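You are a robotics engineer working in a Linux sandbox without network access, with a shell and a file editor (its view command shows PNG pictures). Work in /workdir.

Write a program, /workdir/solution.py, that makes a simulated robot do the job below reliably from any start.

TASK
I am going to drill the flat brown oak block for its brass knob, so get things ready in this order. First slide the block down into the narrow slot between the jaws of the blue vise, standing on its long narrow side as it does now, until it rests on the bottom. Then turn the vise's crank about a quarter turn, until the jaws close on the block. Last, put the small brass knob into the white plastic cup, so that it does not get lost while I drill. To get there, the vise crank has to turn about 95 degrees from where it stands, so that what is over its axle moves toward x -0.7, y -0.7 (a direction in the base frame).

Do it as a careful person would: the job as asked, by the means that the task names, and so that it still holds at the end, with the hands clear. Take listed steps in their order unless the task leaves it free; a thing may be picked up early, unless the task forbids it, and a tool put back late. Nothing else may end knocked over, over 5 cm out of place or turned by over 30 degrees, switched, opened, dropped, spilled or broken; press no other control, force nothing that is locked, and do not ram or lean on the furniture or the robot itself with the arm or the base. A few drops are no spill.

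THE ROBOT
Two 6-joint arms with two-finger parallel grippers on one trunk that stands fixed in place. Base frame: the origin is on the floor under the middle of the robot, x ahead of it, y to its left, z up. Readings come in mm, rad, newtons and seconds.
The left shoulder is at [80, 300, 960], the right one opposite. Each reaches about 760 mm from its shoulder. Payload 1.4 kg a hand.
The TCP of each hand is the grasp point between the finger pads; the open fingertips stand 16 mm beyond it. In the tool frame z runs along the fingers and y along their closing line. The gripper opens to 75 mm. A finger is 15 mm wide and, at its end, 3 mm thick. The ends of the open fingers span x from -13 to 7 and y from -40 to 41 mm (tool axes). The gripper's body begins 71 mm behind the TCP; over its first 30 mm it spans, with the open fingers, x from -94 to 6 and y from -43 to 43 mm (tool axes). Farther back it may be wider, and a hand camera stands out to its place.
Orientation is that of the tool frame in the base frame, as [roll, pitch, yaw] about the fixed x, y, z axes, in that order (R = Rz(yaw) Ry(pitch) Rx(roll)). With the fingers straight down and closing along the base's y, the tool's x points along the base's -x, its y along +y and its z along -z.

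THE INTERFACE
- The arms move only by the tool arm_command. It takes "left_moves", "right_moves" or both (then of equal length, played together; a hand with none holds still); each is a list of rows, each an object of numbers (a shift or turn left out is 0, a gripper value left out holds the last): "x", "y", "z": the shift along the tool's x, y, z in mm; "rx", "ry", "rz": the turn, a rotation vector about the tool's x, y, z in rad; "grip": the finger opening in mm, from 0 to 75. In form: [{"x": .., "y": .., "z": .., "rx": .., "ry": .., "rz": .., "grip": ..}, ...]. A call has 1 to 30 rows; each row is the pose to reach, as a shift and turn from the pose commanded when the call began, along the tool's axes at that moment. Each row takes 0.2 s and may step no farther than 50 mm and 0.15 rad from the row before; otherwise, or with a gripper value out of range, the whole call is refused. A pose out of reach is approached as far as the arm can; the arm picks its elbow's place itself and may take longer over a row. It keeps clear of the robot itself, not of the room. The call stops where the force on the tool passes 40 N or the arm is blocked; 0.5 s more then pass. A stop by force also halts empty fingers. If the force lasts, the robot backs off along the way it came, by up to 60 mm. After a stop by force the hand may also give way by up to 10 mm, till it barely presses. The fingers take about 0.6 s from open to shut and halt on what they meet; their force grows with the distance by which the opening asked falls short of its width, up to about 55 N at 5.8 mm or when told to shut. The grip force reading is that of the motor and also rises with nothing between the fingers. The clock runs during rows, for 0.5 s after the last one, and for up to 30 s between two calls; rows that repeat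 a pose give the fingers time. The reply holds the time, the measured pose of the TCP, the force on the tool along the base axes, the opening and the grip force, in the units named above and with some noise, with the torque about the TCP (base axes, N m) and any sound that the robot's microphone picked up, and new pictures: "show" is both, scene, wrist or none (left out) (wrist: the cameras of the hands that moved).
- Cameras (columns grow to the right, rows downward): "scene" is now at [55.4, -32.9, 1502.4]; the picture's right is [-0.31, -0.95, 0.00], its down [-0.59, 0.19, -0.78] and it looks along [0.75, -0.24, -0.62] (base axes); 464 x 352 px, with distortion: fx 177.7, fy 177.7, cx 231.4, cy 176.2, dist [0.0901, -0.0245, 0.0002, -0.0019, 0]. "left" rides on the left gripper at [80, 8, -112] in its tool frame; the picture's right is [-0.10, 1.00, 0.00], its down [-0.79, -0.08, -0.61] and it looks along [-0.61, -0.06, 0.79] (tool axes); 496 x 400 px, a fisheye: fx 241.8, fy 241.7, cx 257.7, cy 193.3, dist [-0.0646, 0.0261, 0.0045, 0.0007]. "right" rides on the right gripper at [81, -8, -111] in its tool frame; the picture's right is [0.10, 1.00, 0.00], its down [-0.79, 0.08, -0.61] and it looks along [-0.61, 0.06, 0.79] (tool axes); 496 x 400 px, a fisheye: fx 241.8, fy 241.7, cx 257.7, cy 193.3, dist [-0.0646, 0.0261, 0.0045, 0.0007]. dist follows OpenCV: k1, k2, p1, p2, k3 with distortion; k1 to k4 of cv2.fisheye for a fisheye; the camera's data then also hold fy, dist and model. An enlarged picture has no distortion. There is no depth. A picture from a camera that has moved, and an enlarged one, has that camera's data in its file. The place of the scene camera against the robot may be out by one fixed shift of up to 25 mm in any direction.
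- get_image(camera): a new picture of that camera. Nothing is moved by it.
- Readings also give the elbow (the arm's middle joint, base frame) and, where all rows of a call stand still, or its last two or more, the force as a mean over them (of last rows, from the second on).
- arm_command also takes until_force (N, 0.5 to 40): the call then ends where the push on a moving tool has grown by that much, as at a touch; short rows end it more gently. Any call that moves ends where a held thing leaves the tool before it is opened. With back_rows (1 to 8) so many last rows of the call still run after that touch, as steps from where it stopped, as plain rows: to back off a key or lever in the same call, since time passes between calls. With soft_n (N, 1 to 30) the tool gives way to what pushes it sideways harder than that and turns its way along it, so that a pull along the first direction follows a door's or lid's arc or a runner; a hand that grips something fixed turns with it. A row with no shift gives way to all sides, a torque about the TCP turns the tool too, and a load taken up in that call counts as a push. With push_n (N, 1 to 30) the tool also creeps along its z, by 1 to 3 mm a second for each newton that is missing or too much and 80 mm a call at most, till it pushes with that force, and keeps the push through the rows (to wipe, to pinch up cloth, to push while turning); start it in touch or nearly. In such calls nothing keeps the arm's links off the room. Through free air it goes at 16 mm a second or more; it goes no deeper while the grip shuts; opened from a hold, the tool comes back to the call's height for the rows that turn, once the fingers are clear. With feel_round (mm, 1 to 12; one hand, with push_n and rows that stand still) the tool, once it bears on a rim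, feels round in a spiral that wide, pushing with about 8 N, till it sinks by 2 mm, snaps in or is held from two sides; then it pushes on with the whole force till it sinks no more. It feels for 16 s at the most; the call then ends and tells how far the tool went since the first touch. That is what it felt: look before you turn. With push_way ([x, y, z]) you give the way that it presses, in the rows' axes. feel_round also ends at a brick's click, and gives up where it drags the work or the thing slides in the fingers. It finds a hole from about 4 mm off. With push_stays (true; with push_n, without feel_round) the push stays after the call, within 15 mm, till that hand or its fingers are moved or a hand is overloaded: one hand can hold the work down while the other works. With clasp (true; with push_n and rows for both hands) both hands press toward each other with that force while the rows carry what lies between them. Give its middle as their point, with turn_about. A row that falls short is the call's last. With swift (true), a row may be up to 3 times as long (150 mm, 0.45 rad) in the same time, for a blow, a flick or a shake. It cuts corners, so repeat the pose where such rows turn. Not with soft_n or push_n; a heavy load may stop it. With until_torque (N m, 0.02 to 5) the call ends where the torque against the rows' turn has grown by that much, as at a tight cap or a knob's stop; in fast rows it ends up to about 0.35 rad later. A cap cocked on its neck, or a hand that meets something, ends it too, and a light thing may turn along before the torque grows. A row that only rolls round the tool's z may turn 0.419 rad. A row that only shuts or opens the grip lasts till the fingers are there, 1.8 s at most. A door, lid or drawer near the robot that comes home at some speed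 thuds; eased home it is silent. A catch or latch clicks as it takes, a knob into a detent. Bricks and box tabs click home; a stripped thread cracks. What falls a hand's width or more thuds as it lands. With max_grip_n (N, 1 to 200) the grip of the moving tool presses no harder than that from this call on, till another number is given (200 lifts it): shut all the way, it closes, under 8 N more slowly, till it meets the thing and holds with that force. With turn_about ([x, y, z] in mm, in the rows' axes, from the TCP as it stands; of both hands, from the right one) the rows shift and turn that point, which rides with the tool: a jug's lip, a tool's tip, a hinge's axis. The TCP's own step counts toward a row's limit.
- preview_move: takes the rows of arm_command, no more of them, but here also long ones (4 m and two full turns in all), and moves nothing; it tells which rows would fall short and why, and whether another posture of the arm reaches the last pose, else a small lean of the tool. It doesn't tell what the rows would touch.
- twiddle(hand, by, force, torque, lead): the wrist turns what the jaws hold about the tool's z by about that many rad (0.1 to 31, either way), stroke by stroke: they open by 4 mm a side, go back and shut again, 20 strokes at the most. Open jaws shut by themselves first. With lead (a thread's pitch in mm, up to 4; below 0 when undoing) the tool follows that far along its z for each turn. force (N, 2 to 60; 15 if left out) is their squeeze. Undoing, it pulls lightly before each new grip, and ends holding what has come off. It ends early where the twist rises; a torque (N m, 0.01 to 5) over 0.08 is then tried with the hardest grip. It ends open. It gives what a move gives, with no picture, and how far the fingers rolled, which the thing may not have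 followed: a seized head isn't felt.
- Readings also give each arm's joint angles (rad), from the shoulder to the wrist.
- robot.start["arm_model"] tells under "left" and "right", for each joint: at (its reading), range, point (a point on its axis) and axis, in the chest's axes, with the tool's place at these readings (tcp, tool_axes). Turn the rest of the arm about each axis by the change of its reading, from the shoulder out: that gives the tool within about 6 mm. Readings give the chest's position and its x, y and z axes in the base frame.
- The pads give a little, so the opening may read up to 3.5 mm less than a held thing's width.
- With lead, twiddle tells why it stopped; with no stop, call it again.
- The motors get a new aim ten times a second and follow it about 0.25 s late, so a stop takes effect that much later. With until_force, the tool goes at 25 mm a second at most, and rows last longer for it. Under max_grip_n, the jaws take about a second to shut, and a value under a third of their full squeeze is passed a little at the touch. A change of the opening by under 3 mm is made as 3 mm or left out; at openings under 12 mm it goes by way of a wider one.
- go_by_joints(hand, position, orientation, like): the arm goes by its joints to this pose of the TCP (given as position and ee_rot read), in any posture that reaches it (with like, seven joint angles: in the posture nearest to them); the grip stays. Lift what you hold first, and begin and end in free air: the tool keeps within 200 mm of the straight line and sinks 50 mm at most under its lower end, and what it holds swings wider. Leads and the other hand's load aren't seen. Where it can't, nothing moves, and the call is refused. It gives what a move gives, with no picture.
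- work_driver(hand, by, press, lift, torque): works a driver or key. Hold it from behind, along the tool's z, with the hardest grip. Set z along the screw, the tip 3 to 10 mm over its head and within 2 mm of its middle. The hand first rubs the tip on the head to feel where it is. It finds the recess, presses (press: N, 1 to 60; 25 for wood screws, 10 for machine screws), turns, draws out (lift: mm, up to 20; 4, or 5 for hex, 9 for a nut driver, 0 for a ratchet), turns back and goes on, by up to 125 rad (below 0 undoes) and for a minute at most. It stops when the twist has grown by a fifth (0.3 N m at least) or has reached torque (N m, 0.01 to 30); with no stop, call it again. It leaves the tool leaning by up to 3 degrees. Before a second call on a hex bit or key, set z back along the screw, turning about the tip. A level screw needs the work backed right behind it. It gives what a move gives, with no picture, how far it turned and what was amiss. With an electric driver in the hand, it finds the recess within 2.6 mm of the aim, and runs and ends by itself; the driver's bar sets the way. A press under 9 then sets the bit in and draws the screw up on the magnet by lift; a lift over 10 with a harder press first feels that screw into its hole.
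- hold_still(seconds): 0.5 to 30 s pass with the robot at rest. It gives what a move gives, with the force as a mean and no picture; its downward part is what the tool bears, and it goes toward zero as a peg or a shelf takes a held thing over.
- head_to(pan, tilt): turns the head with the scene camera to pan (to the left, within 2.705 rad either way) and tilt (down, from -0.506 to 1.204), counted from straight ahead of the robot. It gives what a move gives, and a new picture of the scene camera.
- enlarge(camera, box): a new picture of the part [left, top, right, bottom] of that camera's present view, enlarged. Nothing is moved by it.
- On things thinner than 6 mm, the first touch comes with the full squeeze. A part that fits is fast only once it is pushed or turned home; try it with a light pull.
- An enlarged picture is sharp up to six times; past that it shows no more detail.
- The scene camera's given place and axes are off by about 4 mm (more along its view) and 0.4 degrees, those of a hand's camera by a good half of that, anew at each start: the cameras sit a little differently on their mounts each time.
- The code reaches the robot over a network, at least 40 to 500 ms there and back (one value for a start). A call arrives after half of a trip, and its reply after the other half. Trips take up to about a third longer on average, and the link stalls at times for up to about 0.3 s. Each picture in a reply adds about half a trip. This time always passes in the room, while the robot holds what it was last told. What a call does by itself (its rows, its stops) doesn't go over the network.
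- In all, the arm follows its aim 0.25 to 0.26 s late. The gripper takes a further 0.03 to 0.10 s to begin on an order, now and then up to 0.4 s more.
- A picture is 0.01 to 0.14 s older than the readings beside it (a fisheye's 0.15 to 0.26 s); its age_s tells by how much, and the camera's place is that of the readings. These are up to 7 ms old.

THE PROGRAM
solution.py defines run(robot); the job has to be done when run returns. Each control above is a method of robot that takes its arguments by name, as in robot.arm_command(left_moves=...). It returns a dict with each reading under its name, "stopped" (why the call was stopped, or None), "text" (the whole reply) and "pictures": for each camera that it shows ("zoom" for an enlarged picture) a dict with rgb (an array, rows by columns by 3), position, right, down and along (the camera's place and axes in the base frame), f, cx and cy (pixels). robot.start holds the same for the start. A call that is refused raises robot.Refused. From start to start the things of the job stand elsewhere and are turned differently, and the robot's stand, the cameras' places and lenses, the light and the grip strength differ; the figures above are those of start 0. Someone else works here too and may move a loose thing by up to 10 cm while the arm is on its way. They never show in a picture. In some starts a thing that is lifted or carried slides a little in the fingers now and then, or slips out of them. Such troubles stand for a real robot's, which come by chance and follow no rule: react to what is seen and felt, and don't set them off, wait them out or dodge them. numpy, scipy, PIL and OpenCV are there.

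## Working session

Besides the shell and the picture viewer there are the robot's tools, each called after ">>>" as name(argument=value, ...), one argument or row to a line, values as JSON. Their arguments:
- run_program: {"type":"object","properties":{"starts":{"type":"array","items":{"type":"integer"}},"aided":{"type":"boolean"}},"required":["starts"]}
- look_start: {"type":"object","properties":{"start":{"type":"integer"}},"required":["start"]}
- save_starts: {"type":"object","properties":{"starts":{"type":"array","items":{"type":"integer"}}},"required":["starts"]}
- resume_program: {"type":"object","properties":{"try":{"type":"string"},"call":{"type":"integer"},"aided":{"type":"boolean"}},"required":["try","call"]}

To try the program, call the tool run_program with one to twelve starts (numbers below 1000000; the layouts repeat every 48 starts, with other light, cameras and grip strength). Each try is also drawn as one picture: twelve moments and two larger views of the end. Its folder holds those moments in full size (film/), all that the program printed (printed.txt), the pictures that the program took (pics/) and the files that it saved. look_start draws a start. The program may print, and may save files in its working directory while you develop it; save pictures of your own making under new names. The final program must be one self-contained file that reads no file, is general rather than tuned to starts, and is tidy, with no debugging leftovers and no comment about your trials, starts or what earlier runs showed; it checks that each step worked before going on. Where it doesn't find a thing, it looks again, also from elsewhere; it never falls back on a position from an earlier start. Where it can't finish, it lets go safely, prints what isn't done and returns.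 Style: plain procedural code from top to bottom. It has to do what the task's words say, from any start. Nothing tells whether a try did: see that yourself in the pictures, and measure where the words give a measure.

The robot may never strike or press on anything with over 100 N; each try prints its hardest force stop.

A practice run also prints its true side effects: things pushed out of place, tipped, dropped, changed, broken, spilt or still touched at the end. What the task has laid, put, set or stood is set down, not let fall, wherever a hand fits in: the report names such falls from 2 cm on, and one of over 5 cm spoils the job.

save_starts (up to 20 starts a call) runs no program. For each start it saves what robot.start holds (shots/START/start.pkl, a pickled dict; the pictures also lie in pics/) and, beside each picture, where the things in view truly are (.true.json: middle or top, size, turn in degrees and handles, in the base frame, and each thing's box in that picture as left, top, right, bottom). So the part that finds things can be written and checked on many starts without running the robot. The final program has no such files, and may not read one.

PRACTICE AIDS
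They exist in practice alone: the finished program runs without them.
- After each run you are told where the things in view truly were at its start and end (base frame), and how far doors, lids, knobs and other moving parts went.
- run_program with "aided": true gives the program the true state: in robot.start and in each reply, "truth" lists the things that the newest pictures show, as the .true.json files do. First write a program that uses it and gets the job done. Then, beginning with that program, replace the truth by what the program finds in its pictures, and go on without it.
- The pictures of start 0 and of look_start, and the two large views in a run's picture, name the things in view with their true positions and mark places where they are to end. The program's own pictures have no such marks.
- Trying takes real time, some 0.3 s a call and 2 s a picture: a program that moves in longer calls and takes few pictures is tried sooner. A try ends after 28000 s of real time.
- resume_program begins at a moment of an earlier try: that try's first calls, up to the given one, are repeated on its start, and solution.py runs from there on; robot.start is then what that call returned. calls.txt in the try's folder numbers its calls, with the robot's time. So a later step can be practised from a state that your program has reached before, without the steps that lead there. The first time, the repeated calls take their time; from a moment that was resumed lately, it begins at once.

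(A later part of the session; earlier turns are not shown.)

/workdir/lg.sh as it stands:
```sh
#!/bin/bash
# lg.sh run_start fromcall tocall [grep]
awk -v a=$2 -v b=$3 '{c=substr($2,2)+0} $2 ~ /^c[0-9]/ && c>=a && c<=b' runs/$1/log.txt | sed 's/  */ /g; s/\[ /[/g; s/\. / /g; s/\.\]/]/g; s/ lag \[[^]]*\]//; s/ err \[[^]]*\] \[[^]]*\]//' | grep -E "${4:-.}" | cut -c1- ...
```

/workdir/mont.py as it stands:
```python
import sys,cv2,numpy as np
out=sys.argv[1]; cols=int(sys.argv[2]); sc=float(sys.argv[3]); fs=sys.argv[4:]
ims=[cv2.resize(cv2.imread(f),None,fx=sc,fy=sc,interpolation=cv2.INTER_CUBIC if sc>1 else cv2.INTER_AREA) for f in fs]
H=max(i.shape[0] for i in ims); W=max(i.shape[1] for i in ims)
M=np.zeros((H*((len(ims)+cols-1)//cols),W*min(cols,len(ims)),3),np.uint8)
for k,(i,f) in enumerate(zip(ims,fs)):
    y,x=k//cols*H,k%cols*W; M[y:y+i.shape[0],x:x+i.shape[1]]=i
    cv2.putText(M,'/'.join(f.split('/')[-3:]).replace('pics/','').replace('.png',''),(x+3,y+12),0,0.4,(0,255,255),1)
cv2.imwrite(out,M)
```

```bash
cd /workdir; cat src/b_shapes.py src/c_vision.py; cat lay.py; python3 lay.py
```

```text
# ---------------------------------------------------------------- shapes

BLUE, OAK, BRASS, WHITE, BLACK, PLAIN, COVER = range(7)


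def solid(look, corners):
    """A convex piece of a shape. PLAIN has no colour of its own; COVER only hides what is behind it."""
    planes = ConvexHull(corners).equations
    return look, np.array(corners, float), planes[np.unique(planes.round(4), axis=0, return_index=True)[1]]


def box(look, low, high, radius=0.0, rounded=True):
    bulge = np.array([d for d in itertools.product((0, 1, 2), repeat=3) if max(d) == 2], float) if rounded else np.eye(3)
    bulge *= radius / norm(bulge, axis=1)[:, None]
    middle, half = np.add(high, low) / 2, np.subtract(high, low) / 2 - radius
    signs = itertools.product((-1, 1), repeat=3)
    return solid(look, np.unique(np.vstack([middle + sign * (half + bulge) for sign in signs]), axis=0))


def rod(look, rings, pose=np.eye(4)):
    """A round piece about the z axis of pose, from pairs of height and radius."""
    angles = np.linspace(0, 2 * np.pi, 28, endpoint=False)
    return solid(look, apply(pose, [(r * np.cos(a), r * np.sin(a), z) for z, r in rings for a in angles]))


def covering(shape):
    return [(COVER, corners, planes) for _, corners, planes in shape]


def hand_shape(opening):
    shape = [box(COVER, (-96, -75, -170), (12, 75, -55))]
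    for side in (-1, 1):
        inner = opening / 2 - 2
        shape.append(solid(COVER, [(x, side * (inner + y), z) for z, top, thick in ((19, -16, 8), (-57, -97, 30))
                                   for x in (top, 10) for y in (0, thick)]))
    return shape


# The vise's frame: origin in the middle of the slot's floor, x along the spindle away from the crank, z up.
AXLE = shift(0, 0, -28)
CRANK_RADIUS = 75
BENCH_IN_VISE = -78
BENCH_EDGE = -28
JAW_TOP = 62
VISE = [box(BLUE, (-60.5, -54.7, 7), (-27, 54.7, 61.5), 8), box(BLUE, (27, -54.7, 7), (60.5, 54.7, 61.5), 8),
        box(BLUE, (-68.4, -29.7, -57.6), (-26.5, 29.7, 12), 10), box(BLUE, (27, -34.2, -75), (132.5, 34.2, 21), 9),
        box(BLUE, (2, -71, -78), (155, 71, -67), 4, rounded=False),
        box(PLAIN, (-27, -54.7, 34), (-21, 54.7, 61.3)), box(PLAIN, (21, -54.7, 34), (27, 54.7, 61.3)),
        box(PLAIN, (60, -29, 22), (133, 29, 28)), box(PLAIN, (-40, -19, -45), (30, 19, 0)),
        rod(PLAIN, [(-172, 10.8), (-68, 10.8)], AXLE @ turn(np.pi / 2 * Y))]
CRANK = [rod(BLACK, [(-223, 10.6), (-160, 10.6)], shift(0, 0, CRANK_RADIUS) @ turn(np.pi / 2 * Y)),
         rod(PLAIN, [(0, 6), (68, 6)], shift(-163.5))]
BLOCK_HALF = np.array([50, 15, 37.5])
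BLOCK = [box(OAK, -BLOCK_HALF, BLOCK_HALF, 1.8, rounded=False)]
KNOB = [rod(BRASS, [(-13.5, 14.3), (-10, 15.7), (-4.2, 15.7), (1.5, 6.5)]), rod(BRASS, [(1.5, 6.5), (7.5, 6.5)]),
        rod(BRASS, [(7.5, 6.5), (12.5, 9.8), (13.5, 9.8)])]
CUP = [rod(WHITE, [(-50, 36), (50, 42.2)])]


# ---------------------------------------------------------------- vision

def view_of(picture):
    """A picture with its camera's pose and, for each look, a map of how much a pixel has that look."""
    rgb = np.asarray(picture["rgb"], np.float32)
    log = np.log(cv2.GaussianBlur(rgb, (0, 0), 0.7) + 4)
    warm = log[..., 0] - log[..., 2]
    red = log[..., 0] - log[..., 1] - 0.33 * warm
    light = log.mean(axis=2)
    maps = np.array([
        -np.clip(warm, -0.9, 0.2) / 0.5,
        np.clip(warm - 4 * np.maximum(red - 0.1, 0) - 4 * np.maximum(-red - 0.08, 0), 0.35, 1.8) / 0.3,
        np.clip(warm - 3 * red, 0.7, 2.2) / 0.6,
        -np.minimum(np.abs(warm - 0.1), 0.8) / 0.3 + 0.7 * np.minimum(light, 4.7),
        -light / 0.7], np.float32)
    pose = shift(picture["position"])
    axes = np.transpose([picture["right"], picture["down"], picture["along"]])
    pose[:3, :3] = Rotation.from_matrix(axes).as_matrix()
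    return dict(picture, pose=pose, maps=maps, shade=np.sqrt(cv2.GaussianBlur(rgb, (0, 0), 0.6)))


def project(view, points):
    """Pixels of points that are given in the camera's axes."""
    x, y, z = points[..., 0], points[..., 1], points[..., 2]
    k = view.get("dist")
    if view.get("model") == "fisheye":
        across = np.maximum(np.hypot(x, y), 1e-9)
        angle = np.arctan2(across, z)
        scale = angle * np.polyval([k[3], k[2], k[1], k[0], 1], angle ** 2) / across
        u, v = x * scale, y * scale
    else:
        u, v = x / np.maximum(z, 1), y / np.maximum(z, 1)
        if k is not None:
            square = np.minimum(u * u + v * v, 3.5)
            scale = np.polyval([k[4], k[1], k[0], 1], square)
            u, v = (u * scale + 2 * k[2] * u * v + k[3] * (square + 2 * u * u),
                    v * scale + 2 * k[3] * u * v + k[2] * (square + 2 * v * v))
    return np.stack([view["cx"] + view["f"] * u, view["cy"] + view.get("fy", view["f"]) * v], axis=-1)


def in_picture(view, pixels, margin=3):
    rows, columns = view["shade"].shape[:2]
    inside = np.all((pixels >= margin) & (pixels < (columns - margin, rows - margin)), axis=-1)
    if view.get("model") == "fisheye":
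        inside &= norm(pixels - (view["cx"], view["cy"]), axis=-1) < 0.5 * columns
    return inside


def sample(image, pixels):
    return cv2.remap(image, pixels.astype(np.float32), None, cv2.INTER_LINEAR, borderMode=cv2.BORDER_REPLICATE)


def first_hit(solids, rays, own):
    """For rays from the camera: how far the first solid other than their own is, and which one it is."""
    depth, which = np.full(len(rays), np.inf), np.full(len(rays), -1)
    for index, (_, _, corners, planes) in enumerate(solids):
        middle = corners.mean(axis=0)
        along = rays @ middle / norm(rays, axis=1)
        near = np.flatnonzero((middle @ middle - along ** 2 < norm(corners - middle, axis=1).max() ** 2) & (own != index))
        slope = rays[near] @ planes[:, :3].T
        cut = -planes[:, 3] / np.where(np.abs(slope) < 1e-9, 1e-9, slope)
        enter, leave = np.where(slope < 0, cut, 0).max(axis=1), np.where(slope >= 0, cut, np.inf).min(axis=1)
        hit = (enter < leave) & (enter < depth[near])
        depth[near[hit]], which[near[hit]] = enter[hit], index
    return depth, which


def outline(view, shapes, poses, step=4):
    """Points on the visible outlines of shapes, whose poses are given in the camera's axes."""
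    solids = [(body, look, apply(pose, corners), planes @ inv(pose))
              for body, (shape, pose) in enumerate(zip(shapes, poses)) for look, corners, planes in shape]
    points, edges, own = [np.zeros((0, 3))], [np.zeros((0, 3))], [np.zeros(0, int)]
    for index, (_, look, corners, _) in enumerate(solids):
        ahead = corners.mean(axis=0) / norm(corners.mean(axis=0))
        depth = corners @ ahead
        if look == COVER or depth.min() < 5:
            continue
        side = np.cross(Y, ahead) / norm(np.cross(Y, ahead))
        flat = corners @ np.transpose([side, np.cross(ahead, side)]) * view["f"] / depth[:, None]
        ring = ConvexHull(flat).vertices
        ring = np.append(ring, ring[0])
        run = np.append(0, np.cumsum(norm(np.diff(flat[ring], axis=0), axis=1)))
        at = np.arange(step / 2, run[-1], max(step, run[-1] / 200))
        piece = np.searchsorted(run, at) - 1
        a, b, share = ring[piece], ring[piece + 1], (at - run[piece]) / np.diff(run)[piece]
        share = share * depth[a] / (share * depth[a] + (1 - share) * depth[b])
        points.append(corners[a] + share[:, None] * (corners[b] - corners[a]))
        edges.append(corners[b] - corners[a])
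        own.append(np.full(len(at), index))
    points, edges, own = np.concatenate(points), np.concatenate(edges), np.concatenate(own)
    pixels = project(view, points)
    keep = in_picture(view, pixels) & (points[:, 2] > 5)
    points, edges, own, pixels = points[keep], edges[keep], own[keep], pixels[keep]
    outward = np.cross(edges, points)
    outward *= (norm(points, axis=1) / norm(outward, axis=1) / view["f"])[:, None]
    inner, _ = first_hit(solids, points - outward, own)
    outer, behind = first_hit(solids, points + 2.5 * outward, own)
    tangent = project(view, points + 0.01 * edges) - pixels
    normals = tangent[:, ::-1] * (1, -1) / norm(tangent, axis=1)[:, None]
    bodies, looks = np.array([solid[:2] for solid in solids] + [(-1, PLAIN)]).T
    plain = looks[own] == PLAIN
    keep = (np.minimum(inner, outer) > 0.995) & (looks[own] != looks[behind])
    keep &= ~plain | (bodies[own] == bodies[behind])
    normals[plain] *= -1
    local = np.einsum("nij,nj->ni", inv(poses)[bodies[own], :3], np.c_[points, np.ones(len(points))])
    found = dict(body=bodies[own], look=np.where(plain, looks[behind], looks[own]),
                 point=local, pixel=pixels, normal=normals)
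    return {key: value[keep] for key, value in found.items()}


def pixels_of(view, marks, poses):
    pose = np.asarray(poses)[marks["body"]]
    return project(view, np.einsum("nij,nj->ni", pose[:, :3, :3], marks["point"]) + pose[:, :3, 3])


def rough_match(view, marks, pixels, blur):
    """How well the look falls off outward at each outline point, for many placings of the outline."""
    match = np.zeros(pixels.shape[:2], np.float32)
    for look in np.unique(marks["look"]):
        if (look, blur) not in view:
            soft = cv2.GaussianBlur(view["maps"][look], (0, 0), blur)
            view[look, blur] = np.dstack(np.gradient(soft)[::-1]) * np.float32(-2.5 * blur)
        some = marks["look"] == look
        slope = sample(view[look, blur], pixels[:, some])
        match[:, some] = np.tanh(1.5 * (slope * marks["normal"][some].astype(np.float32)).sum(axis=2))
    return match * in_picture(view, pixels, 0)


def edge_offsets(view, marks, reach):
    """How far outward of each outline point the picture has a fitting edge, and whether it has one."""
    steps = np.arange(-reach - 3, reach + 3.1, 0.5)
    lines = marks["pixel"][:, None] + steps[None, :, None] * marks["normal"][:, None]
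    rows = np.arange(len(lines))
    likeness = np.array([sample(image, lines) for image in view["maps"]])[marks["look"], rows]
    fall = np.tanh(np.maximum(-15 * gaussian_filter1d(likeness, 3, axis=1, order=1), 0))
    sharp = norm(gaussian_filter1d(sample(view["shade"], lines), 1.2, axis=1, order=1), axis=2)
    strength = fall * np.sqrt(sharp)
    best = np.argmax((strength * np.exp(-0.5 * (steps / reach) ** 2))[:, 2:-2], axis=1) + 2
    for _ in range(3):
        best = np.clip(best + np.sign(strength[rows, best + 1] - strength[rows, best - 1]).astype(int)
                       * (np.maximum(strength[rows, best + 1], strength[rows, best - 1]) > strength[rows, best]),
                       1, len(steps) - 2)
    a, b, c = strength[rows, best - 1], strength[rows, best], strength[rows, best + 1]
    offset = steps[best] + 0.5 * np.clip(0.5 * (a - c) / np.minimum(a - 2 * b + c, -1e-9), -1, 1)
    return offset, fall[rows, best] > 0.45


def fit(views, shapes, layout, spread, blurs=(8, 4), reaches=(6, 4, 3, 2)):
    """Find the numbers at which the outlines of the shapes lie on the edges in the pictures.

    layout(numbers) gives the poses of the cameras and of the shapes; the numbers are expected
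    within about spread of zero. Returns them and, for each view and shape, the share of the
    visible outline that lies on an edge.
    """
    spread = np.asarray(spread, float)
    random = np.random.default_rng(0)

    def seen(z):
        cameras, poses = layout(z * spread)
        return [inv(camera) @ np.array(poses) for camera in cameras]

    def linear(z, step):
        nudged = [seen(z + 0.01 * axis) for axis in np.eye(len(z))]
        for index, (view, poses) in enumerate(zip(views, seen(z))):
            marks = outline(view, shapes, poses, step)
            moved = np.stack([pixels_of(view, marks, other[index]) for other in nudged], axis=2)
            if len(moved):
                yield view, marks, (moved - marks["pixel"][..., None]) / 0.01

    z = np.zeros(len(spread))
    for stage, blur in enumerate(blurs):
        parts = list(linear(z, 1.2 * blur + 2))
        if not parts:
            break
        slopes = np.concatenate([slope for _, _, slope in parts])
        _, gain, axes = np.linalg.svd(slopes.reshape(-1, len(z)) / np.sqrt(len(slopes)), full_matrices=False)
        best = np.zeros((1, len(z)))
        for scatter in (1e4, 1e4, 1.5 * blur, 0.8 * blur, 0.4 * blur)[2 * (stage > 0):]:
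            noise = random.normal(size=(1500 if scatter > 100 else 500, len(gain)))
            noise = noise * np.minimum(1.2 if scatter > 100 else 0.4, scatter / (gain + 1e-9)) @ axes
            tries = np.vstack([best, noise + (0 if scatter > 100 else best[random.integers(len(best), size=len(noise))])])
            match = np.hstack([rough_match(view, marks, marks["pixel"] + np.moveaxis(slope @ tries.T, 2, 0), blur)
                               for view, marks, slope in parts])
            best = tries[np.argsort(0.004 * ((z + tries) ** 2).sum(axis=1) - match.mean(axis=1))[:20]]
        z = z + best[0]
    for reach in reaches:
        rows, offsets = [np.zeros((0, len(z)))], [np.zeros(0)]
        for view, marks, slope in linear(z, 4):
            offset, good = edge_offsets(view, marks, reach)
            rows.append(np.einsum("ni,nij->nj", marks["normal"], slope)[good])
            offsets.append(offset[good])
        rows, offsets, change = np.concatenate(rows), np.concatenate(offsets), np.zeros(len(z))
        for _ in range(6):
            weight = min(2, 60 / (len(rows) + 1)) / (1 + ((offsets - rows @ change) / (0.35 * reach)) ** 2)
            change = np.linalg.solve(rows.T * weight @ rows + np.eye(len(z)), rows.T * weight @ offsets - z)
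        z = z + change
    support = np.zeros((len(views), len(shapes)))
    for index, (view, poses) in enumerate(zip(views, seen(z))):
        marks = outline(view, shapes, poses)
        if len(marks["body"]):
            offset, good = edge_offsets(view, marks, 2.5)
            slack = 1.3 + 0.5 * view["f"] / norm(poses[marks["body"], :3, 3], axis=1)
            hits = np.bincount(marks["body"], good * np.exp(-0.5 * (offset / slack) ** 2), len(shapes))
            support[index] = hits / np.maximum(np.bincount(marks["body"], minlength=len(shapes)), 20)
    return z * spread, support

import json,numpy as np
def things(s):
    T={}
    for c in ['scene','left','right']:
        for t in json.load(open(f'shots/{s}/pics/000_{c}.true.json'))['things']: T.setdefault(t['name'],t)
    return T
def vise(T):
    v=np.array(T['vise jaws']['top']); y=np.radians(T['vise jaws']['yaw']+90); n=np.array([np.cos(y),np.sin(y),0]); return v,n,np.cross([0,0,1],n)
if __name__=='__main__':
  for s in range(36):
    T=things(s)
    if 'vise jaws' not in T: print(s,list(T)); continue
    v,n,a=vise(T); f=lambda k:'(%4d,%4d)'%((T[k]['centre']-v)@n,(T[k]['centre']-v)@a) if k in T else '    -     '
    b=T.get('oak block'); ny=np.degrees(np.arctan2(n[1],n[0]))
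    az=lambda k:'%4d/%3d'%(np.hypot(T[k]['centre'][0]-60,T[k]['centre'][1]+300),np.degrees(np.arctan2(T[k]['centre'][1]+300,T[k]['centre'][0]-60))) if k in T else '   -    '
    print('%2d'%s,v[:2].astype(int),'blk',f('oak block'),az('oak block'),'yaw %4d rel n %4d'%((b['yaw']+90)%180-90,(b['yaw']-ny+90)%180-90) if b else '','knob',f('cabinet knob'),az('cabinet knob'),'cup',f('oil measuring cup'),az('oil measuring cup'),' '.join(k[:6]+f(k).replace(' ','') for k in T if k[:4] not in('vise','oak ','cabi','oil ','rag ') and 'centre' in T[k] and T[k]['centre'][2]>870))
 0 [731 -66] blk (  16,-166)  574/ 10 yaw   57 rel n  -78 knob (  99,-292)  536/ -4 cup ( 218,-222)  672/ -6 drive (116,-432) valve (286,-532)
 1 [731   4] blk (  21,-152)  605/ 17 yaw   69 rel n  -66 knob (  73,-326)  492/  2 cup ( 202,-248)  639/ -1 drive (115,-456) valve (286,-556)
 2 [731 -66] blk (  11,-250)  504/  5 yaw   38 rel n   83 knob (  16,-375)  419/ -5 cup ( 148,-169)  656/  0 drive (115,-503) valve (286,-603)
 3 [696 -31] blk (  24,-127)  585/ 15 yaw   31 rel n   76 knob (  25,-321)  427/  3 cup ( 120,-298)  510/ -3 drive (115,-463) valve (285,-562)
 4 [564 270] blk (  26,-171)  663/ 36 yaw  -13 rel n  -13 knob ( 114,-460)  627/ 10 cup (  98,-346)  642/ 20 drive (116,-596)
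 5 [696 -31] blk (  14,-178)  536/ 14 yaw   46 rel n  -89 knob ( 130,-337)  492/ -7 cup ( 176,-166)  643/  2 drive (115,-448) valve (286,-548)
 6 [731   4] blk (  16,-267)  504/ 11 yaw   72 rel n  -63 knob (   8,-408)  388/  1 cup ( 189,-333)  572/ -6 drive (115,-603) valve (286,-703)
 7 [731   4] blk (  25,-162)  598/ 16 yaw  -34 rel n   11 knob (  14,-282)  491/ 11 cup ( 142,-302)  558/ -1 drive (115,-581) valve (285,-541)
 8 [731   4] blk (   7,-132)  617/ 19 yaw   42 rel n   87 knob (  47,-246)  538/ 10 cup ( 137,-310)  549/ -1 drive (115,-466) valve (285,-567)
 9 [731   4] blk (  19,-161)  596/ 17 yaw    5 rel n   50 knob ( 100,-333)  506/  0 cup ( 164,-152)  683/  6 drive (115,-468) valve (286,-567)
10 [767  40] blk (  24,-254)  562/ 14 yaw   24 rel n   69 knob (  33,-400)  449/  4 cup ( 217,-364)  607/ -6 drive (115,-584) valve (286,-683)
11 [731 -66] blk (  20,-142)  596/ 11 yaw   89 rel n  -46 knob (  14,-436)  381/-12 cup (  95,-337)  505/ -8 drive (115,-482) valve (286,-581)
12 [731   4] blk (  17,-136)  618/ 18 yaw    5 rel n   50 knob (  67,-360)  464/  0 cup ( 189,-360)  556/ -8 drive (115,-506) valve (285,-606)
13 [696 -31] blk (  13,-272)  457/  8 yaw   49 rel n  -86 knob     -         -     cup ( 144,-189)  604/  3 drive (115,-500) valve (286,-600)
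14 [731   4] blk (  26,-266)  510/ 10 yaw  -31 rel n   14 knob (  16,-407)  395/  0 cup ( 156,-408)  502/-10 drive (115,-603) valve (286,-703)
15 [731   4] blk (  21,-176)  585/ 16 yaw  -90 rel n  -45 knob (  28,-321)  467/  6 cup ( 210,-231)  656/  0 drive (115,-469) valve (285,-569)
16 [731   4] blk (  21,-308)  473/  8 yaw   -6 rel n   39 knob (  18,-384)  412/  2 cup ( 132,-441)  464/-12 drive (115,-601) valve (286,-700)
17 [731 -66] blk (  15,-210)  538/  7 yaw   75 rel n  -60 knob (  53,-439)  414/-15 cup ( 213,-244)  655/ -7 drive (116,-584)
18 [731   4] blk (  16,-168)  589/ 17 yaw   34 rel n   79 knob (  20,-304)  475/  8 cup ( 181,-113)  725/  7 drive (115,-579) valve (286,-539)
19 [767  40] blk (   6,-297)  516/ 14 yaw   45 rel n  -90 knob (  29,-424)  428/  2 cup ( 209,-363)  601/ -6 drive (115,-598) valve (285,-697)
20 [696 -31] blk (  17,-324)  419/  3 yaw   10 rel n   55 knob ( 117,-332)  486/ -5 cup ( 180,-457)  476/-22 drive (115,-586) valve (285,-685)
21 [767  40] blk (  24,-222)  590/ 16 yaw   48 rel n  -87 knob (  14,-412)  426/  5 cup ( 144,-224)  655/  6 drive (115,-497) valve (286,-597)
22 [696 -31] blk (   5,-147)  559/ 16 yaw   45 rel n  -90 knob (  77,-325)  461/ -1 cup (  94,-207)  558/  5 drive (115,-446) valve (285,-547)
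23 [731   4] blk (   6,-202)  554/ 16 yaw   45 rel n  -90 knob (  26,-283)  496/  9 cup ( 115,-230)  592/  5 drive (115,-502) valve (285,-602)
24 [564 270] blk (   6,-291)  581/ 28 yaw  -90 rel n  -90 knob (  19,-401)  549/ 17 cup ( 187,-468)  698/  8 drive (116,-591) sponge(170,51)
25 [731 -66] blk (  16,-207)  541/  8 yaw    7 rel n   52 knob (  13,-423)  388/-11 cup ( 172,-289)  595/ -8 drive (115,-458) valve (286,-557)
26 [564 270] blk (  10,-326)  568/ 25 yaw  -81 rel n  -81 knob (   7,-471)  520/ 10 cup ( 162,-414)  684/ 13 drive (116,-584) sponge(170,51)
27 [696 -31] blk (  23,-224)  502/ 10 yaw   73 rel n  -62 knob (  48,-377)  404/ -4 cup ( 146,-323)  514/ -7 drive (115,-586) valve (285,-685)
28 [731   4] blk (  14,-140)  613/ 18 yaw   68 rel n  -67 knob (  94,-403)  454/ -6 cup ( 176,-174)  674/  4 drive (115,-497) valve (286,-597)
29 [731   4] blk (  14,-193)  567/ 16 yaw   65 rel n  -70 knob (  95,-335)  501/  0 cup ( 197,-235)  644/  0 drive (115,-487) valve (286,-587)
30 [731 -66] blk (  24,-130)  608/ 11 yaw  -71 rel n  -26 knob (  76,-220)  569/  2 cup ( 118,-313)  537/ -7 drive (116,-451) valve (286,-552)
31 [731   4] blk (  12,-207)  553/ 15 yaw   57 rel n  -78 knob (  90,-336)  497/  0 cup ( 210,-352)  577/ -9 drive (115,-599) valve (285,-700)
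32 [731   4] blk (  21,-140)  616/ 17 yaw   81 rel n  -54 knob (  26,-270)  506/ 10 cup ( 185,-234)  637/  0 drive (115,-452) valve (285,-552)
33 [731   4] blk (  24,-354)  438/  4 yaw   76 rel n  -59 knob     -         -     cup ( 125,-216)  610/  5 drive (115,-572) valve (285,-673)
34 [696 -31] blk (   5,-141)  564/ 16 yaw   45 rel n  -90 knob ( 144,-228)  577/  0 cup (  91,-126)  621/ 10 drive (115,-441) valve (285,-541)
35 [731   4] blk (   7,-214)  545/ 15 yaw   28 rel n   73 knob (  70,-395)  441/ -3 cup ( 190,-188)  672/  3 drive (115,-506) valve (285,-605)
```

```bash
cd /workdir; ls runs | tail -30; ./lg.sh 030_start30 0 200 | head -80
```

```text
025_start9
026_start0
026_start3
026_start9
027_start1
027_start3
027_start5
027_start7
028_start0
028_start10
028_start3
028_start4
028_start9
029_start10
029_start11
029_start3
029_start4
029_start5
029_start7
030_start12
030_start15
030_start19
030_start22
030_start24
030_start26
030_start30
030_start4
031_start24
032_start24
033_start24
 7.2 c8 crank angle 0.5 true 0.0 jaw 0.0
 7.2 c10 find cup True [117.1 -313.2 -29.9] | true [117.6 -313.2 -28 ]
 7.2 c12 find knob True [74.9 -220.4 -64.9] | true [75.9 -220.5 -65 ]
 7.2 c13 inslot False 0.00 -
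 7.2 c15 find block True [23.7 -130.2 -41.5] yaw 64.0 tilt 0.0 | true [23.5 -130 -41 ] yaw 64 tilt 0
 7.2 c15 PUSH
 10.8 c16 grip 0 -> 0.0
 17.0 c17 travel right [0 3 3 -2 5 0]
 17.0 c18 sight block sup 0.90 0.93 d [-6.7 10.1 -1.7] [25.5 -129.6 -41.4] yaw 64.0 tilt 0.0 | true [23.5 -130 -41 ] yaw 64 tilt 0
 18.4 c19 move [30 -200 -14] miss [0.2 -1.7 -2.3] 0.5 F [3 2 3]
 18.4 c20 sight block sup 0.92 0.90 d [1.6 1.8 2.7] [25 -130.9 -44.8] yaw 64.2 tilt 0.0 | true [23.5 -130 -41 ] yaw 64 tilt 0
 20.6 c22 move [38 -189 -47] miss [-0.1 -0.3 -0.8] 0.1 F [5 0 1]
 20.6 c23 sight block sup 0.98 0.84 d [2.2 -2.1 -2.4] [24.8 -130.9 -44.8] yaw 64.2 tilt 0.0 | true [23.5 -130 -41 ] yaw 64 tilt 0
 23.0 c26 move [37 -189 -47] miss [-0.1 0.4 1 ] 0.2 F [3 -0 0]
 23.0 c27 sight block sup 0.96 0.94 d [0.6 -1.1 1 ] [24.7 -131 -44.8] yaw 64.2 tilt 0.0 | true [23.5 -130 -41 ] yaw 64 tilt 0
 25.5 c30 move [37 -189 -47] miss [-0.3 0.1 -1 ] 0.2 F [-5 -0 1]
 25.5 c31 sight block sup 0.97 0.93 d [-0.2 0.8 1.3] [24.9 -131.1 -44.8] yaw 64.3 tilt 0.0 | true [23.5 -130 -41 ] yaw 64 tilt 0
 31.0 c33 move [45 -174 -47] miss [-0.2 -0 -0.2] 0.2 F [8 2 0]
 38.8 c35 travel right [2 -3 1 0 -2 1]
 38.8 c36 inslot False 0.00 [24.9 -131.1 -44.8] yaw 64.3 tilt 0.0 | true [35.6 -101 -41 ] yaw -85 tilt 0
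 38.8 c38 find block True [35.4 -101 -42.1] yaw -85.3 tilt 0.0 | true [35.6 -101 -41 ] yaw -85 tilt 0
 38.8 c38 PUSH
 40.6 c39 grip 0 -> 0.0
 46.6 c40 travel right [-6 7 8 -0 -1 1]
 46.6 c41 sight block sup 0.95 0.89 d [-4.4 3.4 -3.9] [37.2 -98.5 -41.3] yaw -85.3 tilt 0.0 | true [35.6 -101 -41 ] yaw -85 tilt 0
 47.9 c42 move [60 -156 -23] miss [0.9 -0.3 0.1] 0.1 F [-3 -1 1]
 47.9 c43 sight block sup 0.92 0.74 d [1.1 1 1.1] [34.6 -101.3 -42.2] yaw -85.6 tilt 0.0 | true [35.6 -101 -41 ] yaw -85 tilt 0
 50.0 c45 move [66 -144 -49] miss [-0.6 -0 0.4] 0.2 F [-6 -2 0]
 50.0 c46 sight block sup 0.98 0.96 d [1.2 -3 -1.3] [33.9 -103.8 -42.2] yaw -86.3 tilt 0.0 | true [35.6 -101 -41 ] yaw -85 tilt 0
 52.5 c49 move [65 -147 -49] miss [-0.4 -0.5 -0.6] 0.5 F [-6 -2 -1]
 52.5 c50 sight block sup 0.96 0.85 d [-0.5 -0.6 -1.8] [34.3 -105.3 -42.2] yaw -86.6 tilt 0.0 | true [35.6 -101 -41 ] yaw -85 tilt 0
 54.3 c52 move [65 -149 -49] miss [0.2 0.2 1 ] 0.1 F [-2 -1 -3]
 54.3 c53 sight block sup 0.92 0.83 d [-0.5 0.6 -0.3] [34 -105.3 -42.2] yaw -86.7 tilt 0.0 | true [35.6 -101 -41 ] yaw -85 tilt 0
 59.8 c55 move [64 -132 -49] miss [2.8 4 8.4] 1.5 F [11 2 -1]
 68.1 c57 travel right [-0 6 -21 5 -7 -3]
 68.1 c58 inslot False 0.00 [34 -105.3 -42.2] yaw -86.7 tilt 0.0 | true [15.1 -97.5 -53 ] yaw 89 tilt 74
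 68.1 c64 find block False -
 68.1 c82 find block False -
 82.8 c83 travel right [1 -4 26 5 5 0]
 82.8 c102 find block True [3.6 -99.6 -51.3] yaw 0.6 tilt 90.0 | true [15.1 -97.5 -53 ] yaw 89 tilt 74
 94.2 c103 travel right [-0 7 -16 -18 -2 3]
 94.2 c103 TROUBLE in block_into_vise the block has fallen over
 94.2 c104 inslot False 0.00 [3.6 -99.6 -51.3] yaw 0.6 tilt 90.0 | true [15.1 -97.5 -53 ] yaw 89 tilt 74
 94.2 c110 find block False -
 94.2 c128 find block False -
107.9 c129 travel right [1 -2 8 19 2 1]
107.9 c148 find block True [28.7 -102.9 -52.6] yaw -4.4 tilt 90.0 | true [15.1 -97.5 -53 ] yaw 89 tilt 74
118.9 c149 travel right [-7 2 -6 -14 -9 -6]
118.9 c149 TROUBLE in block_into_vise the block has fallen over
118.9 c150 inslot False 0.00 [28.7 -102.9 -52.6] yaw -4.4 tilt 90.0 | true [15.1 -97.5 -53 ] yaw 89 tilt 74
118.9 c156 find block False -
118.9 c174 find block False -
132.4 c175 travel right [4 0 -3 7 8 5]
132.4 c194 find block False -
144.8 c195 travel right [-3 -7 13 -9 -6 0]
```

View /workdir/start0/pics/000_scene.png

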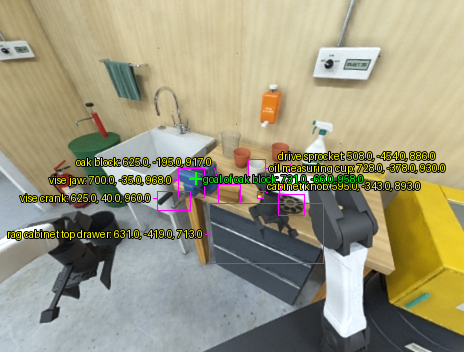

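```bash
cd /workdir; ls runs/030_start30 | head -40; python3 mont.py m.png 3 1 runs/030_start30/o018_block0.png runs/030_start30/o031_block0.png runs/030_start30/o041_block0.png runs/030_start30/o046_block0.png runs/030_start30/o053_block0.png runs/030_start30/o020_block0.png
```

```text
calls.txt
film
film.png
log.txt
o018_block0.png
o020_block0.png
o023_block0.png
o027_block0.png
o031_block0.png
o041_block0.png
o043_block0.png
o046_block0.png
o050_block0.png
o053_block0.png
pics
printed.txt
solution.py
```

View /workdir/m.png

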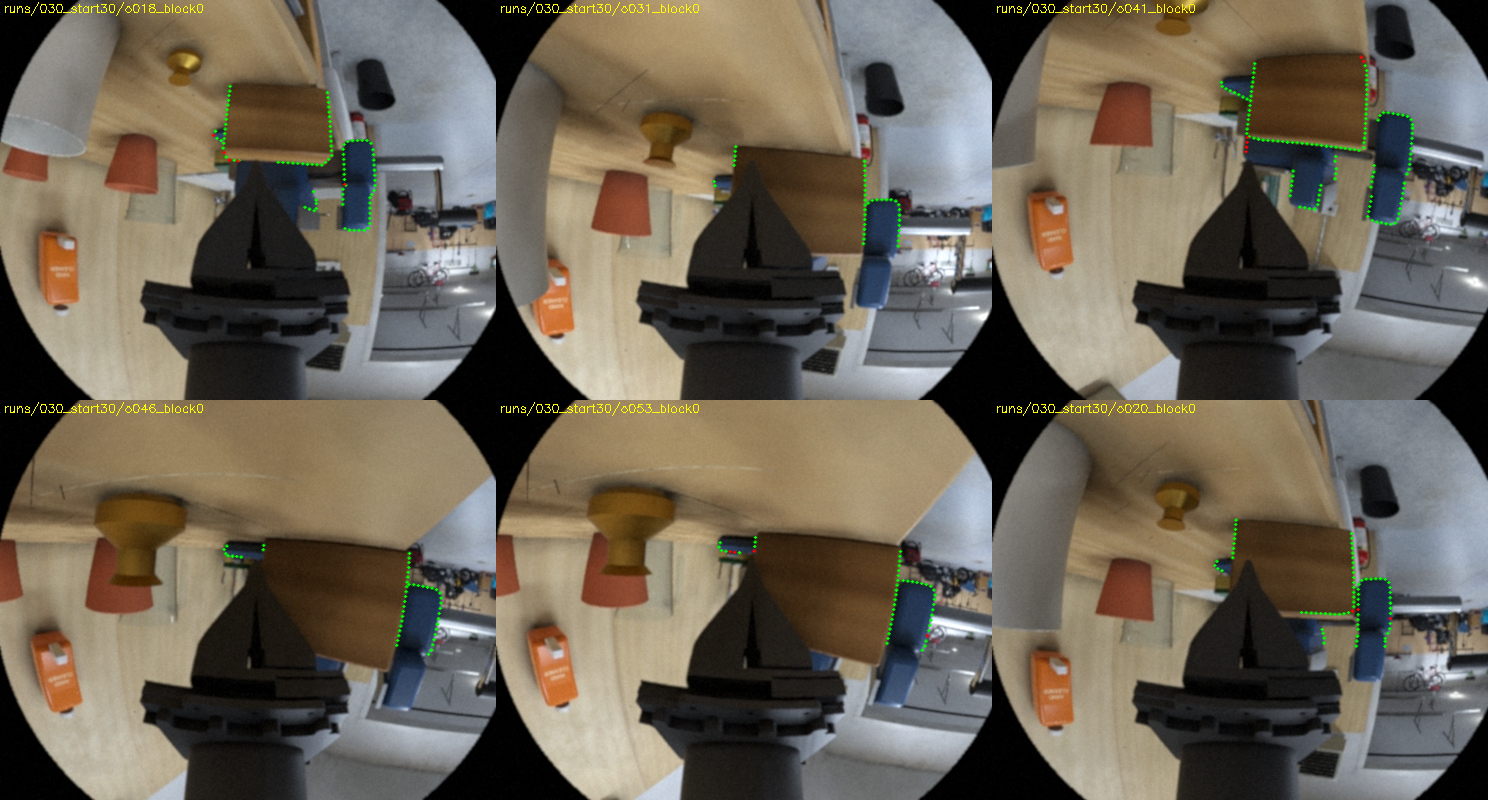

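```bash
cd /workdir; cat e21.py; ./lg.sh 030_start26 60 140 | grep -A22 "crank angle" | tail -32 | cut -c1-150; ./lg.sh 030_start15 60 160 | grep -B8 -A8 STOP | cut -c1-150
```

```text
def _run(robot):
    raise_and_park_both(robot); find_vise(robot); look_at_crank(robot)
    g0=crank_grip(0,CRANK_TURN); reach_for_handle(robot,g0)
    set_grip(robot,'left',0,max_grip_n=200); arm=arms['left']; lag=arm['lag']
    grip=inv(crank_pose(world['vise'],angle_of(tool_pose('left'))))@tool_pose('left')
    close_up(robot,world['vise'][:3,3],200)
    S=dict(a=0.,f=np.zeros(2))
    def go(*legs):
        path=[]
        for a1,f1,n in legs:
            a0,f0=S['a'],S['f']; f1=np.array(f1,float)
            for k in np.arange(1,n+1)/n:
                crank=crank_pose(world['vise'],rad(a0+k*(a1-a0))); q=joints_for('left',crank@grip)[0]; f=f0+k*(f1-f0)
                path.append(q+force_lag('left',q,(0,0,0),-crank[:3,:3]@(f[0],f[1],0)))
            S['a'],S['f']=a1,f1
        try: follow(robot,'left',path,free=False)
        except Trouble as e:
            arm['lag']=lag; W('[%s]'%str(e)[11:85]); S['f']=np.zeros(2); S['a']=np.degrees(angle_of(tool_pose('left')))
            if 'blocked' not in str(e): raise
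    def st(): c,j=TR['vise crank']['now'],TR['vise jaw']['now']; return '%.1f:%.1f(%+.2f)'%(c,j,j-c/72)
    def W(s): open('res.txt','a').write(s+'\n')
    k=int(world['vise'][0,3]*7+world['vise'][1,3]*3+robot.start['left_position'][0]*10)
    try:
      for rep in range(2):
        for goal in (46,62,78,94):
            k+=1; name='ABCD'[k%4]; s0=st()
            go((S['a'],(24,3),6)); s1=st()
            go((goal,(24,3),int(abs(goal-S['a'])/1.6)+1)); s2=st(); a=S['a']; r=np.degrees(angle_of(tool_pose('left')))
            if name=='A': go((a,(0,0),6))
            if name=='B': go((a-6,(0,-3),8))
            if name=='C': go((a-2,(24,-3),3),(a-6,(0,-3),4))
            if name=='D': go((a,(0,0),2))
            W('%s in %s %s  at %s aim %.0f read %.0f -> %s'%(name,s0,s1,s2,a,r,st()))
            if TR['vise jaw']['now']>2.2: raise Trouble('chatter')
        if rep==0:
            go((S['a'],(26,-3),6)); go((45,(26,-3),25)); go((10,(26,-3),20)); W('back '+st())
    except Trouble as e: W(str(e)[:20])
    set_grip(robot,'left',50)
156.5 c97 grip 60 -> 60.0
161.2 c98 travel left [-4 6 -2 -5 -2 6]
161.2 c99 sight crank sup 0.99 0.89 d [-8.9 -3 -2.3] angle 0.2 true 0.0 jaw 0.0
163.8 c100 move [-242 13 60] miss [0.8 0.4 -2.6] 1.1 F [-2 2 2]
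163.8 c101 sight crank sup 0.94 0.87 d [0.8 1 -1.2] angle 0.4 true 0.0 jaw 0.0
168.1 c103 move [-196 -1 47] miss [0.4 1.2 -0.1] 0.3 F [1 2 1]
168.1 c104 sight crank sup 0.99 0.89 d [1 0.4 0 ] angle 0.2 true 0.0 jaw 0.0
170.6 c105 grip 0 -> 20.2
186.2 c108 STOP stopped in row 25 (left hand): the force on the tool passed its limit at 63 N (the readings are from after the
186.2 c108 TROUBLE in wind stopped in row 25 (left hand): the force on the tool passed its limit at 63 N (t
191.7 c109 STOP stopped in row 1 (left hand): the force on the tool passed its limit at 124 N (the readings are from after the
191.7 c109 grip 29 -> 30.0
193.8 c110 grip 55 -> 54.8
196.0 c111 move [-256 -88 -41] miss [-0.4 -2.2 0.7] 1.2 F [1 -3 -3]
209.0 c113 travel left [-9 -8 19 -2 -16 -25]
209.0 c114 crank angle 104.3 true 105.6 jaw 1.6
209.0 c116 find cup True [163.3 -413.6 -26.9] | true [162 -414 -28]
209.0 c118 find knob True [9.3 -471.5 -63.5] | true [7 -471 -65]
214.8 c119 grip 56 -> 54.5
220.4 c120 travel right [-14 4 15 3 2 -9]
220.4 c121 sight knob sup 0.97 0.86 d [-1 2.5 10.9] [8.8 -474.3 -63.7] | true [7 -471 -65]
224.4 c123 move [-3 -477 -20] miss [1 0.2 0.7] 0.4 F [-6 -2 -1]
224.4 c124 sight knob sup 0.95 0.92 d [0.1 0.8 0.6] [9.8 -474.8 -64 ] | true [7 -471 -65]
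229.7 c127 move [6 -476 -54] miss [-1.4 -0.3 -1.9] 0.5 F [3 1 -2]
229.7 c128 sight knob sup 0.92 0.89 d [-1.2 -0.6 0.7] [11.3 -474.9 -64.4] | true [7 -471 -65]
234.5 c131 move [8 -476 -55] miss [1.5 1.2 3.1] 0.2 F [-6 -0 -1]
234.5 c132 sight knob sup 0.93 0.90 d [1.6 -0.2 -0.6] [10.3 -475 -64.3] | true [7 -471 -65]
239.2 c135 move [7 -476 -55] miss [3.5 -1.9 5.3] 1.0 F [5 2 0]
239.2 c136 sight knob sup 0.91 0.91 d [-0.2 -0.1 0.5] [11.1 -475.1 -64.5] | true [7 -471 -65]
242.7 c138 move [7 -476 -59] miss [-2.5 0.1 0.2] 0.5 F [-5 -1 1]
242.7 c139 sight knob sup 0.90 0.93 d [-0.1 -0.7 0.4] [11.7 -474.9 -64.5] | true [7 -471 -65]
245.6 c140 grip 0 -> 29.8
127.4 c111 sight crank sup 0.99 0.89 d [1.1 0.4 -1.6] angle 0.9 true 0.0 jaw 0.0
130.9 c114 move [-196 -1 47] miss [-1.4 -0.1 -3.8] 0.4 F [-4 1 1]
130.9 c115 sight crank sup 0.99 0.88 d [3.5 -0.5 1.3] angle 0.5 true 0.0 jaw 0.0
133.6 c118 move [-196 -1 47] miss [0 -0.1 4 ] 0.5 F [-9 0 -0]
133.6 c119 sight crank sup 0.99 0.89 d [-0.8 -1.1 -2.5] angle 0.3 true 0.0 jaw 0.0
134.7 c120 move [-196 -0 47] miss [0.3 0.2 1.3] 0.2 F [-5 0 0]
134.7 c121 sight crank sup 0.99 0.88 d [1 -1 2.2] angle 0.3 true 0.0 jaw 0.0
136.2 c122 grip 0 -> 21.0
148.7 c125 STOP stopped in row 17 (left hand): the force on the tool passed its limit at 56 N (the readings are from after the
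148.7 c125 TROUBLE in wind stopped in row 17 (left hand): the force on the tool passed its limit at 56 N (t
149.4 c126 STOP stopped in row 1 (left hand): the force on the tool passed its limit at 51 N (the readings are from after the 
149.4 c126 grip 29 -> 30.1
150.8 c127 STOP stopped in row 4 (left hand): the force on the tool passed its limit at 40 N (the readings are from after the 
150.8 c127 TROUBLE in turn_crank stopped in row 4 (left hand): the force on the tool passed its limit at 40 N (th
151.8 c128 grip 50 -> 49.6
160.2 c130 travel left [10 27 -14 5 15 -13]
160.2 c131 crank angle 99.3 true 100.1 jaw 7.5
160.2 c133 find cup True [208.3 -233.4 -29.1] | true [210 -231.6 -28 ]
160.2 c135 find knob True [26 -323.6 -63.5] | true [29 -322.2 -65 ]
162.5 c136 grip 56 -> 54.6
167.6 c137 travel right [-0 -14 45 -13 -5 7]
```

```bash
cd /workdir; ls runs | cut -c1-3 | uniq | tr '\n' ' '; for r in 022 023 024 025; do for d in runs/${r}_*; do echo == $d; head -c 1500 $d/printed.txt; done; done | cut -c1-200 | head -90
```

```text
002 004 005 006 007 008 009 010 011 012 013 014 015 016 017 018 019 020 021 022 023 024 025 026 027 028 029 030 031 032 033 == runs/022_start0
options)
    ~~~~^^^^^^^^^^^^^^^^^^^^^^^^^^^^^^^^^^
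  File "solution.py", line 583, in send
    raise Trouble(stopped)
<run_path>.Trouble: stopped in row 29 (left hand): the force on the tool passed its limit at 49 N (the readings are from after the stop); the commanded pose is now the measured one

t 239 calls 140  47.9 c33 STOP stopped in row 30 (left hand): the arm was blocked (hand on something outside); the commanded pose is now the ; 202.1 c120 STOP stopped in row 1 (left hand): the force o
== runs/022_start3
ank')
    ~~~~^^^^^^^^^^^^^^^^^^^^^^^^^^^^^^^^^^^^^^^^^^^^^^^^^^^^^^^^^^
  File "solution.py", line 1089, in f
    try: r=g(*a,**k)
           ~^^^^^^^^
  File "solution.py", line 605, in move
    raise Trouble("a pose is out of the arm's reach")
<run_path>.Trouble: a pose is out of the arm's reach

t 240 calls 125  75.6 c58 STOP stopped in row 1 (left hand): the force on the tool passed its limit at 40 N (the readings are from after the ; 239.6 c125 TROUBLE in move a pose is out of the arm's rea
== runs/022_start4
ank')
    ~~~~^^^^^^^^^^^^^^^^^^^^^^^^^^^^^^^^^^^^^^^^^^^^^^^^^^^^^^^^^^
  File "solution.py", line 1089, in f
    try: r=g(*a,**k)
           ~^^^^^^^^
  File "solution.py", line 605, in move
    raise Trouble("a pose is out of the arm's reach")
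<run_path>.Trouble: a pose is out of the arm's reach

t 235 calls 130 164.9 c101 STOP stopped in row 1 (left hand): the force on the tool passed its limit at 40 N (the readings are from after the ; 234.6 c130 TROUBLE in move a pose is out of the arm's re
== runs/022_start9
options)
    ~~~~^^^^^^^^^^^^^^^^^^^^^^^^^^^^^^^^^^
  File "solution.py", line 583, in send
    raise Trouble(stopped)
<run_path>.Trouble: stopped in row 10 (left hand): the force on the tool passed its limit at 40 N (the readings are from after the stop); the commanded pose is now the measured one

t 317 calls 173  53.8 c35 STOP stopped in row 10 (left hand): the force on the tool passed its limit at 73 N (the readings are from after the;  58.6 c37 STOP stopped in row 1 (left hand): the force on
== runs/023_start0
t 57 calls 57  55.4 c56 STOP stopped in row 1 (left hand): the held thing left the tool; the commanded pose is now the measured one
== runs/023_start9
t 46 calls 41  45.0 c40 STOP stopped in row 1 (left hand): the force on the tool passed its limit at 40 N (the readings are from after the 
== runs/024_start0
no return (86.4, 1.3)
t 68 calls 39  49.5 c29 STOP stopped in row 14 (left hand): the force on the tool passed its limit at 56 N (the readings are from after the;  50.1 c30 STOP stopped in row 1 (left hand): the force on t
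== runs/024_start10
no return (92.1, 1.2)
t 66 calls 42 
== runs/024_start9
no return (167.3, 4.2)
t 94 calls 46  57.8 c32 STOP stopped in row 24 (left hand): the force on the tool passed its limit at 117 N (the readings are from after th
== runs/025_start0
t 44 calls 36  43.3 c35 STOP stopped in row 3 (left hand): the arm was blocked (hand on something outside); the commanded pose is now the m
== runs/025_start10
t 63 calls 55  61.8 c54 STOP stopped in row 3 (left hand): the arm was blocked (hand on something outside); the commanded pose is now the m
== runs/025_start9
t 75 calls 57  74.1 c56 STOP stopped in row 9 (left hand): the arm was blocked (hand on something outside); the commanded pose is now the m
```

```bash
cd /workdir; sed -n 104,111p runs/030_start26/calls.txt | cut -c1-400; for f in runs/01[4-9]_*/res.txt runs/02[0-5]_*/res.txt; do [ -f $f ] && { echo == $f; head -c 900 $f; }; done | cut -c1-190 | head -120
```

```text
104 168.6 s get_image
105 170.6 s arm_command
106 172.8 s arm_command
107 180.0 s arm_command
108 186.2 s arm_command
109 191.7 s arm_command
110 193.8 s arm_command
111 196.0 s arm_command
== runs/022_start0/res.txt
pull8          w 20.2 23:0.2 47:0.5 70:0.8 F [1. 0. 0.] STOP stoppe | 70.1:0.8 70.1:0.8 70.1:0.8
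push8          w 0.0 86:5.7 86:-0.0 86:5.7 88:6.1 F [0. 0. 3.] quiet CHATTER | 83.6:5.5 83.6:5.5 83.5:5.5 82.7:1.2
g20            w 20.3 26:0.2 51:0.6 74:1.1 97:1.3 F [4. 1. 5.] quiet | 96.8:1.3 96.8:1.3 96.8:1.3
g20pull8       w 20.2 122:10.0 F [ 3.  0. -2.] STOP  40 N  CHATTER | 124.0:1.8 124.0:8.0 124.0:10.3 124.0:8.0
== runs/022_start3/res.txt
pull8          w 20.2 25:0.2 49:0.5 74:0.8 97:1.1 F [7. 1. 5.] quiet | 97.0:1.2 97.0:1.2 97.0:1.2
push8          w 52.4 110:8.4 110:8.4 110:7.2 114:8.9 F [-2.  1.  5.] quiet CHATTER | 118.0:9.6 118.1:0.2 118.4:9.6 119.5:10.2
g20            w 0.0 153:0.3 153:10.0 153:10.0 153:3.1 F [-0.  1.  2.] quiet CHATTER | 152.9:10.0 152.9:3.1 152.9:12.5 152.9:3.6
== runs/022_start4/res.txt
pull8          w 20.2 22:0.2 47:0.6 71:0.8 94:1.3 F [5. 0. 7.] quiet | 94.0:1.3 94.0:1.3 94.0:1.3
push8          w 0.0 117:9.5 117:9.9 117:0.2 117:9.9 F [-0.  1.  4.] quiet CHATTER | 117.8:7.6 117.8:0.2 117.8:1.9 117.8:0.2
g20            w 49.0 141:15.7 141:13.5 141:-0.0 141:3.6 F [-1.  1.  1.] quiet CHATTER | 141.3:10.3 141.3:12.7 141.3:-0.0 141.4:0.0
== runs/022_start9/res.txt
pull8          w 20.2 25:0.2 49:0.5 74:1.0 58:0.9 F [-25. -14.   6.] STOP  73 N  STOP2 CHATTER | 57.6:0.9 57.6:3.9 57.6:3.9 57.7:3.9
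push8          w 0.0 80:-0.0 80:5.1 86:-0.0 86:-0.0 F [0. 1. 2.] quiet CHATTER | 82.5:5.4 82.5:-0.0 82.5:1.2 82.6:1.2
g20            w 20.2 22:0.2 46:0.5 56:-0.0 F [12.  3. -5.] STOP  40 N  | 55.9:0.8 55.9:0.8 55.9:0.8
g20pull8       w 20.2 24:0.3 48:0.5 73:0.9 96:1.1 F [8. 0. 4.] quiet | 95.9:1.1 95.9:1.1 95.9:1.1
pull16         w 23.6 125:9.3 F [ 2.  0. -1.] STOP  61 N  CHATTER | 124.8:8.1 124.8:10.4 124.8:10.4 124.9:8.1
== runs/023_start0/res.txt
axial -8 0:-0 2:-0 4:-0 6:-0 9:-0 12:-0 14:-0 17:0 20:3 23:3 27:2 28:2 31:4 35:3 37:6 39:6 42:6 43:6 46:6 48:6 50:6 52:6 54:6 56:10 58:9 60:9 64:30 68:8 stopped in row 1 (left hand): the hel
== runs/023_start9/res.txt
axial 0 -0:0 1:-0 3:-0 5:-0 8:-0 10:-0 12:-0 14:-0 17:4 19:4 21:4 24:4 25:4 27:4 30:4 33:4 36:4 39:4 stopped in row 1 (left hand): the force on the tool passed its limit a
== runs/024_start0/res.txt
pull8      from 0 w 21.1 STOP 56 N (the r at 94:4.5 CHATTER read 99 | 101 [1.5, 7.7, 1.5]
== runs/024_start10/res.txt
pull8      from 0 w 21.2 quiet read 94 | 95 [1.2, 1.2, 1.2]
== runs/024_start9/res.txt
pull8      from 0 w 21.2 STOP 117 N (the at 100:0.7 CHATTER read 93 | 167 [4.2, 11.0, 4.1]
== runs/025_start0/res.txt
pull 24 way 1 F 22 end 59: 3:-0 26:1 30:2 35:3 40:2 43:4 49:5
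stopped in row 3 (left hand): the arm was blocked (hand on something outside); the command
== runs/025_start10/res.txt
pull 24 way 1 F 24 end 104: 3:-0 26:1 32:2 40:3 48:4 51:5 58:6 74:7 80:8 89:9 101:10
pull 24 way -1 F 0 end 101: 
stopped in row 3 (left hand): the arm was blocked (hand on something outside); the command
== runs/025_start9/res.txt
pull 24 way 1 F 24 end 98: 3:-0 29:1 35:2 41:3 47:4 54:5 69:6 74:7 84:8 92:9 98:10
stopped in row 9 (left hand): the arm was blocked (hand on something outside); the command
```

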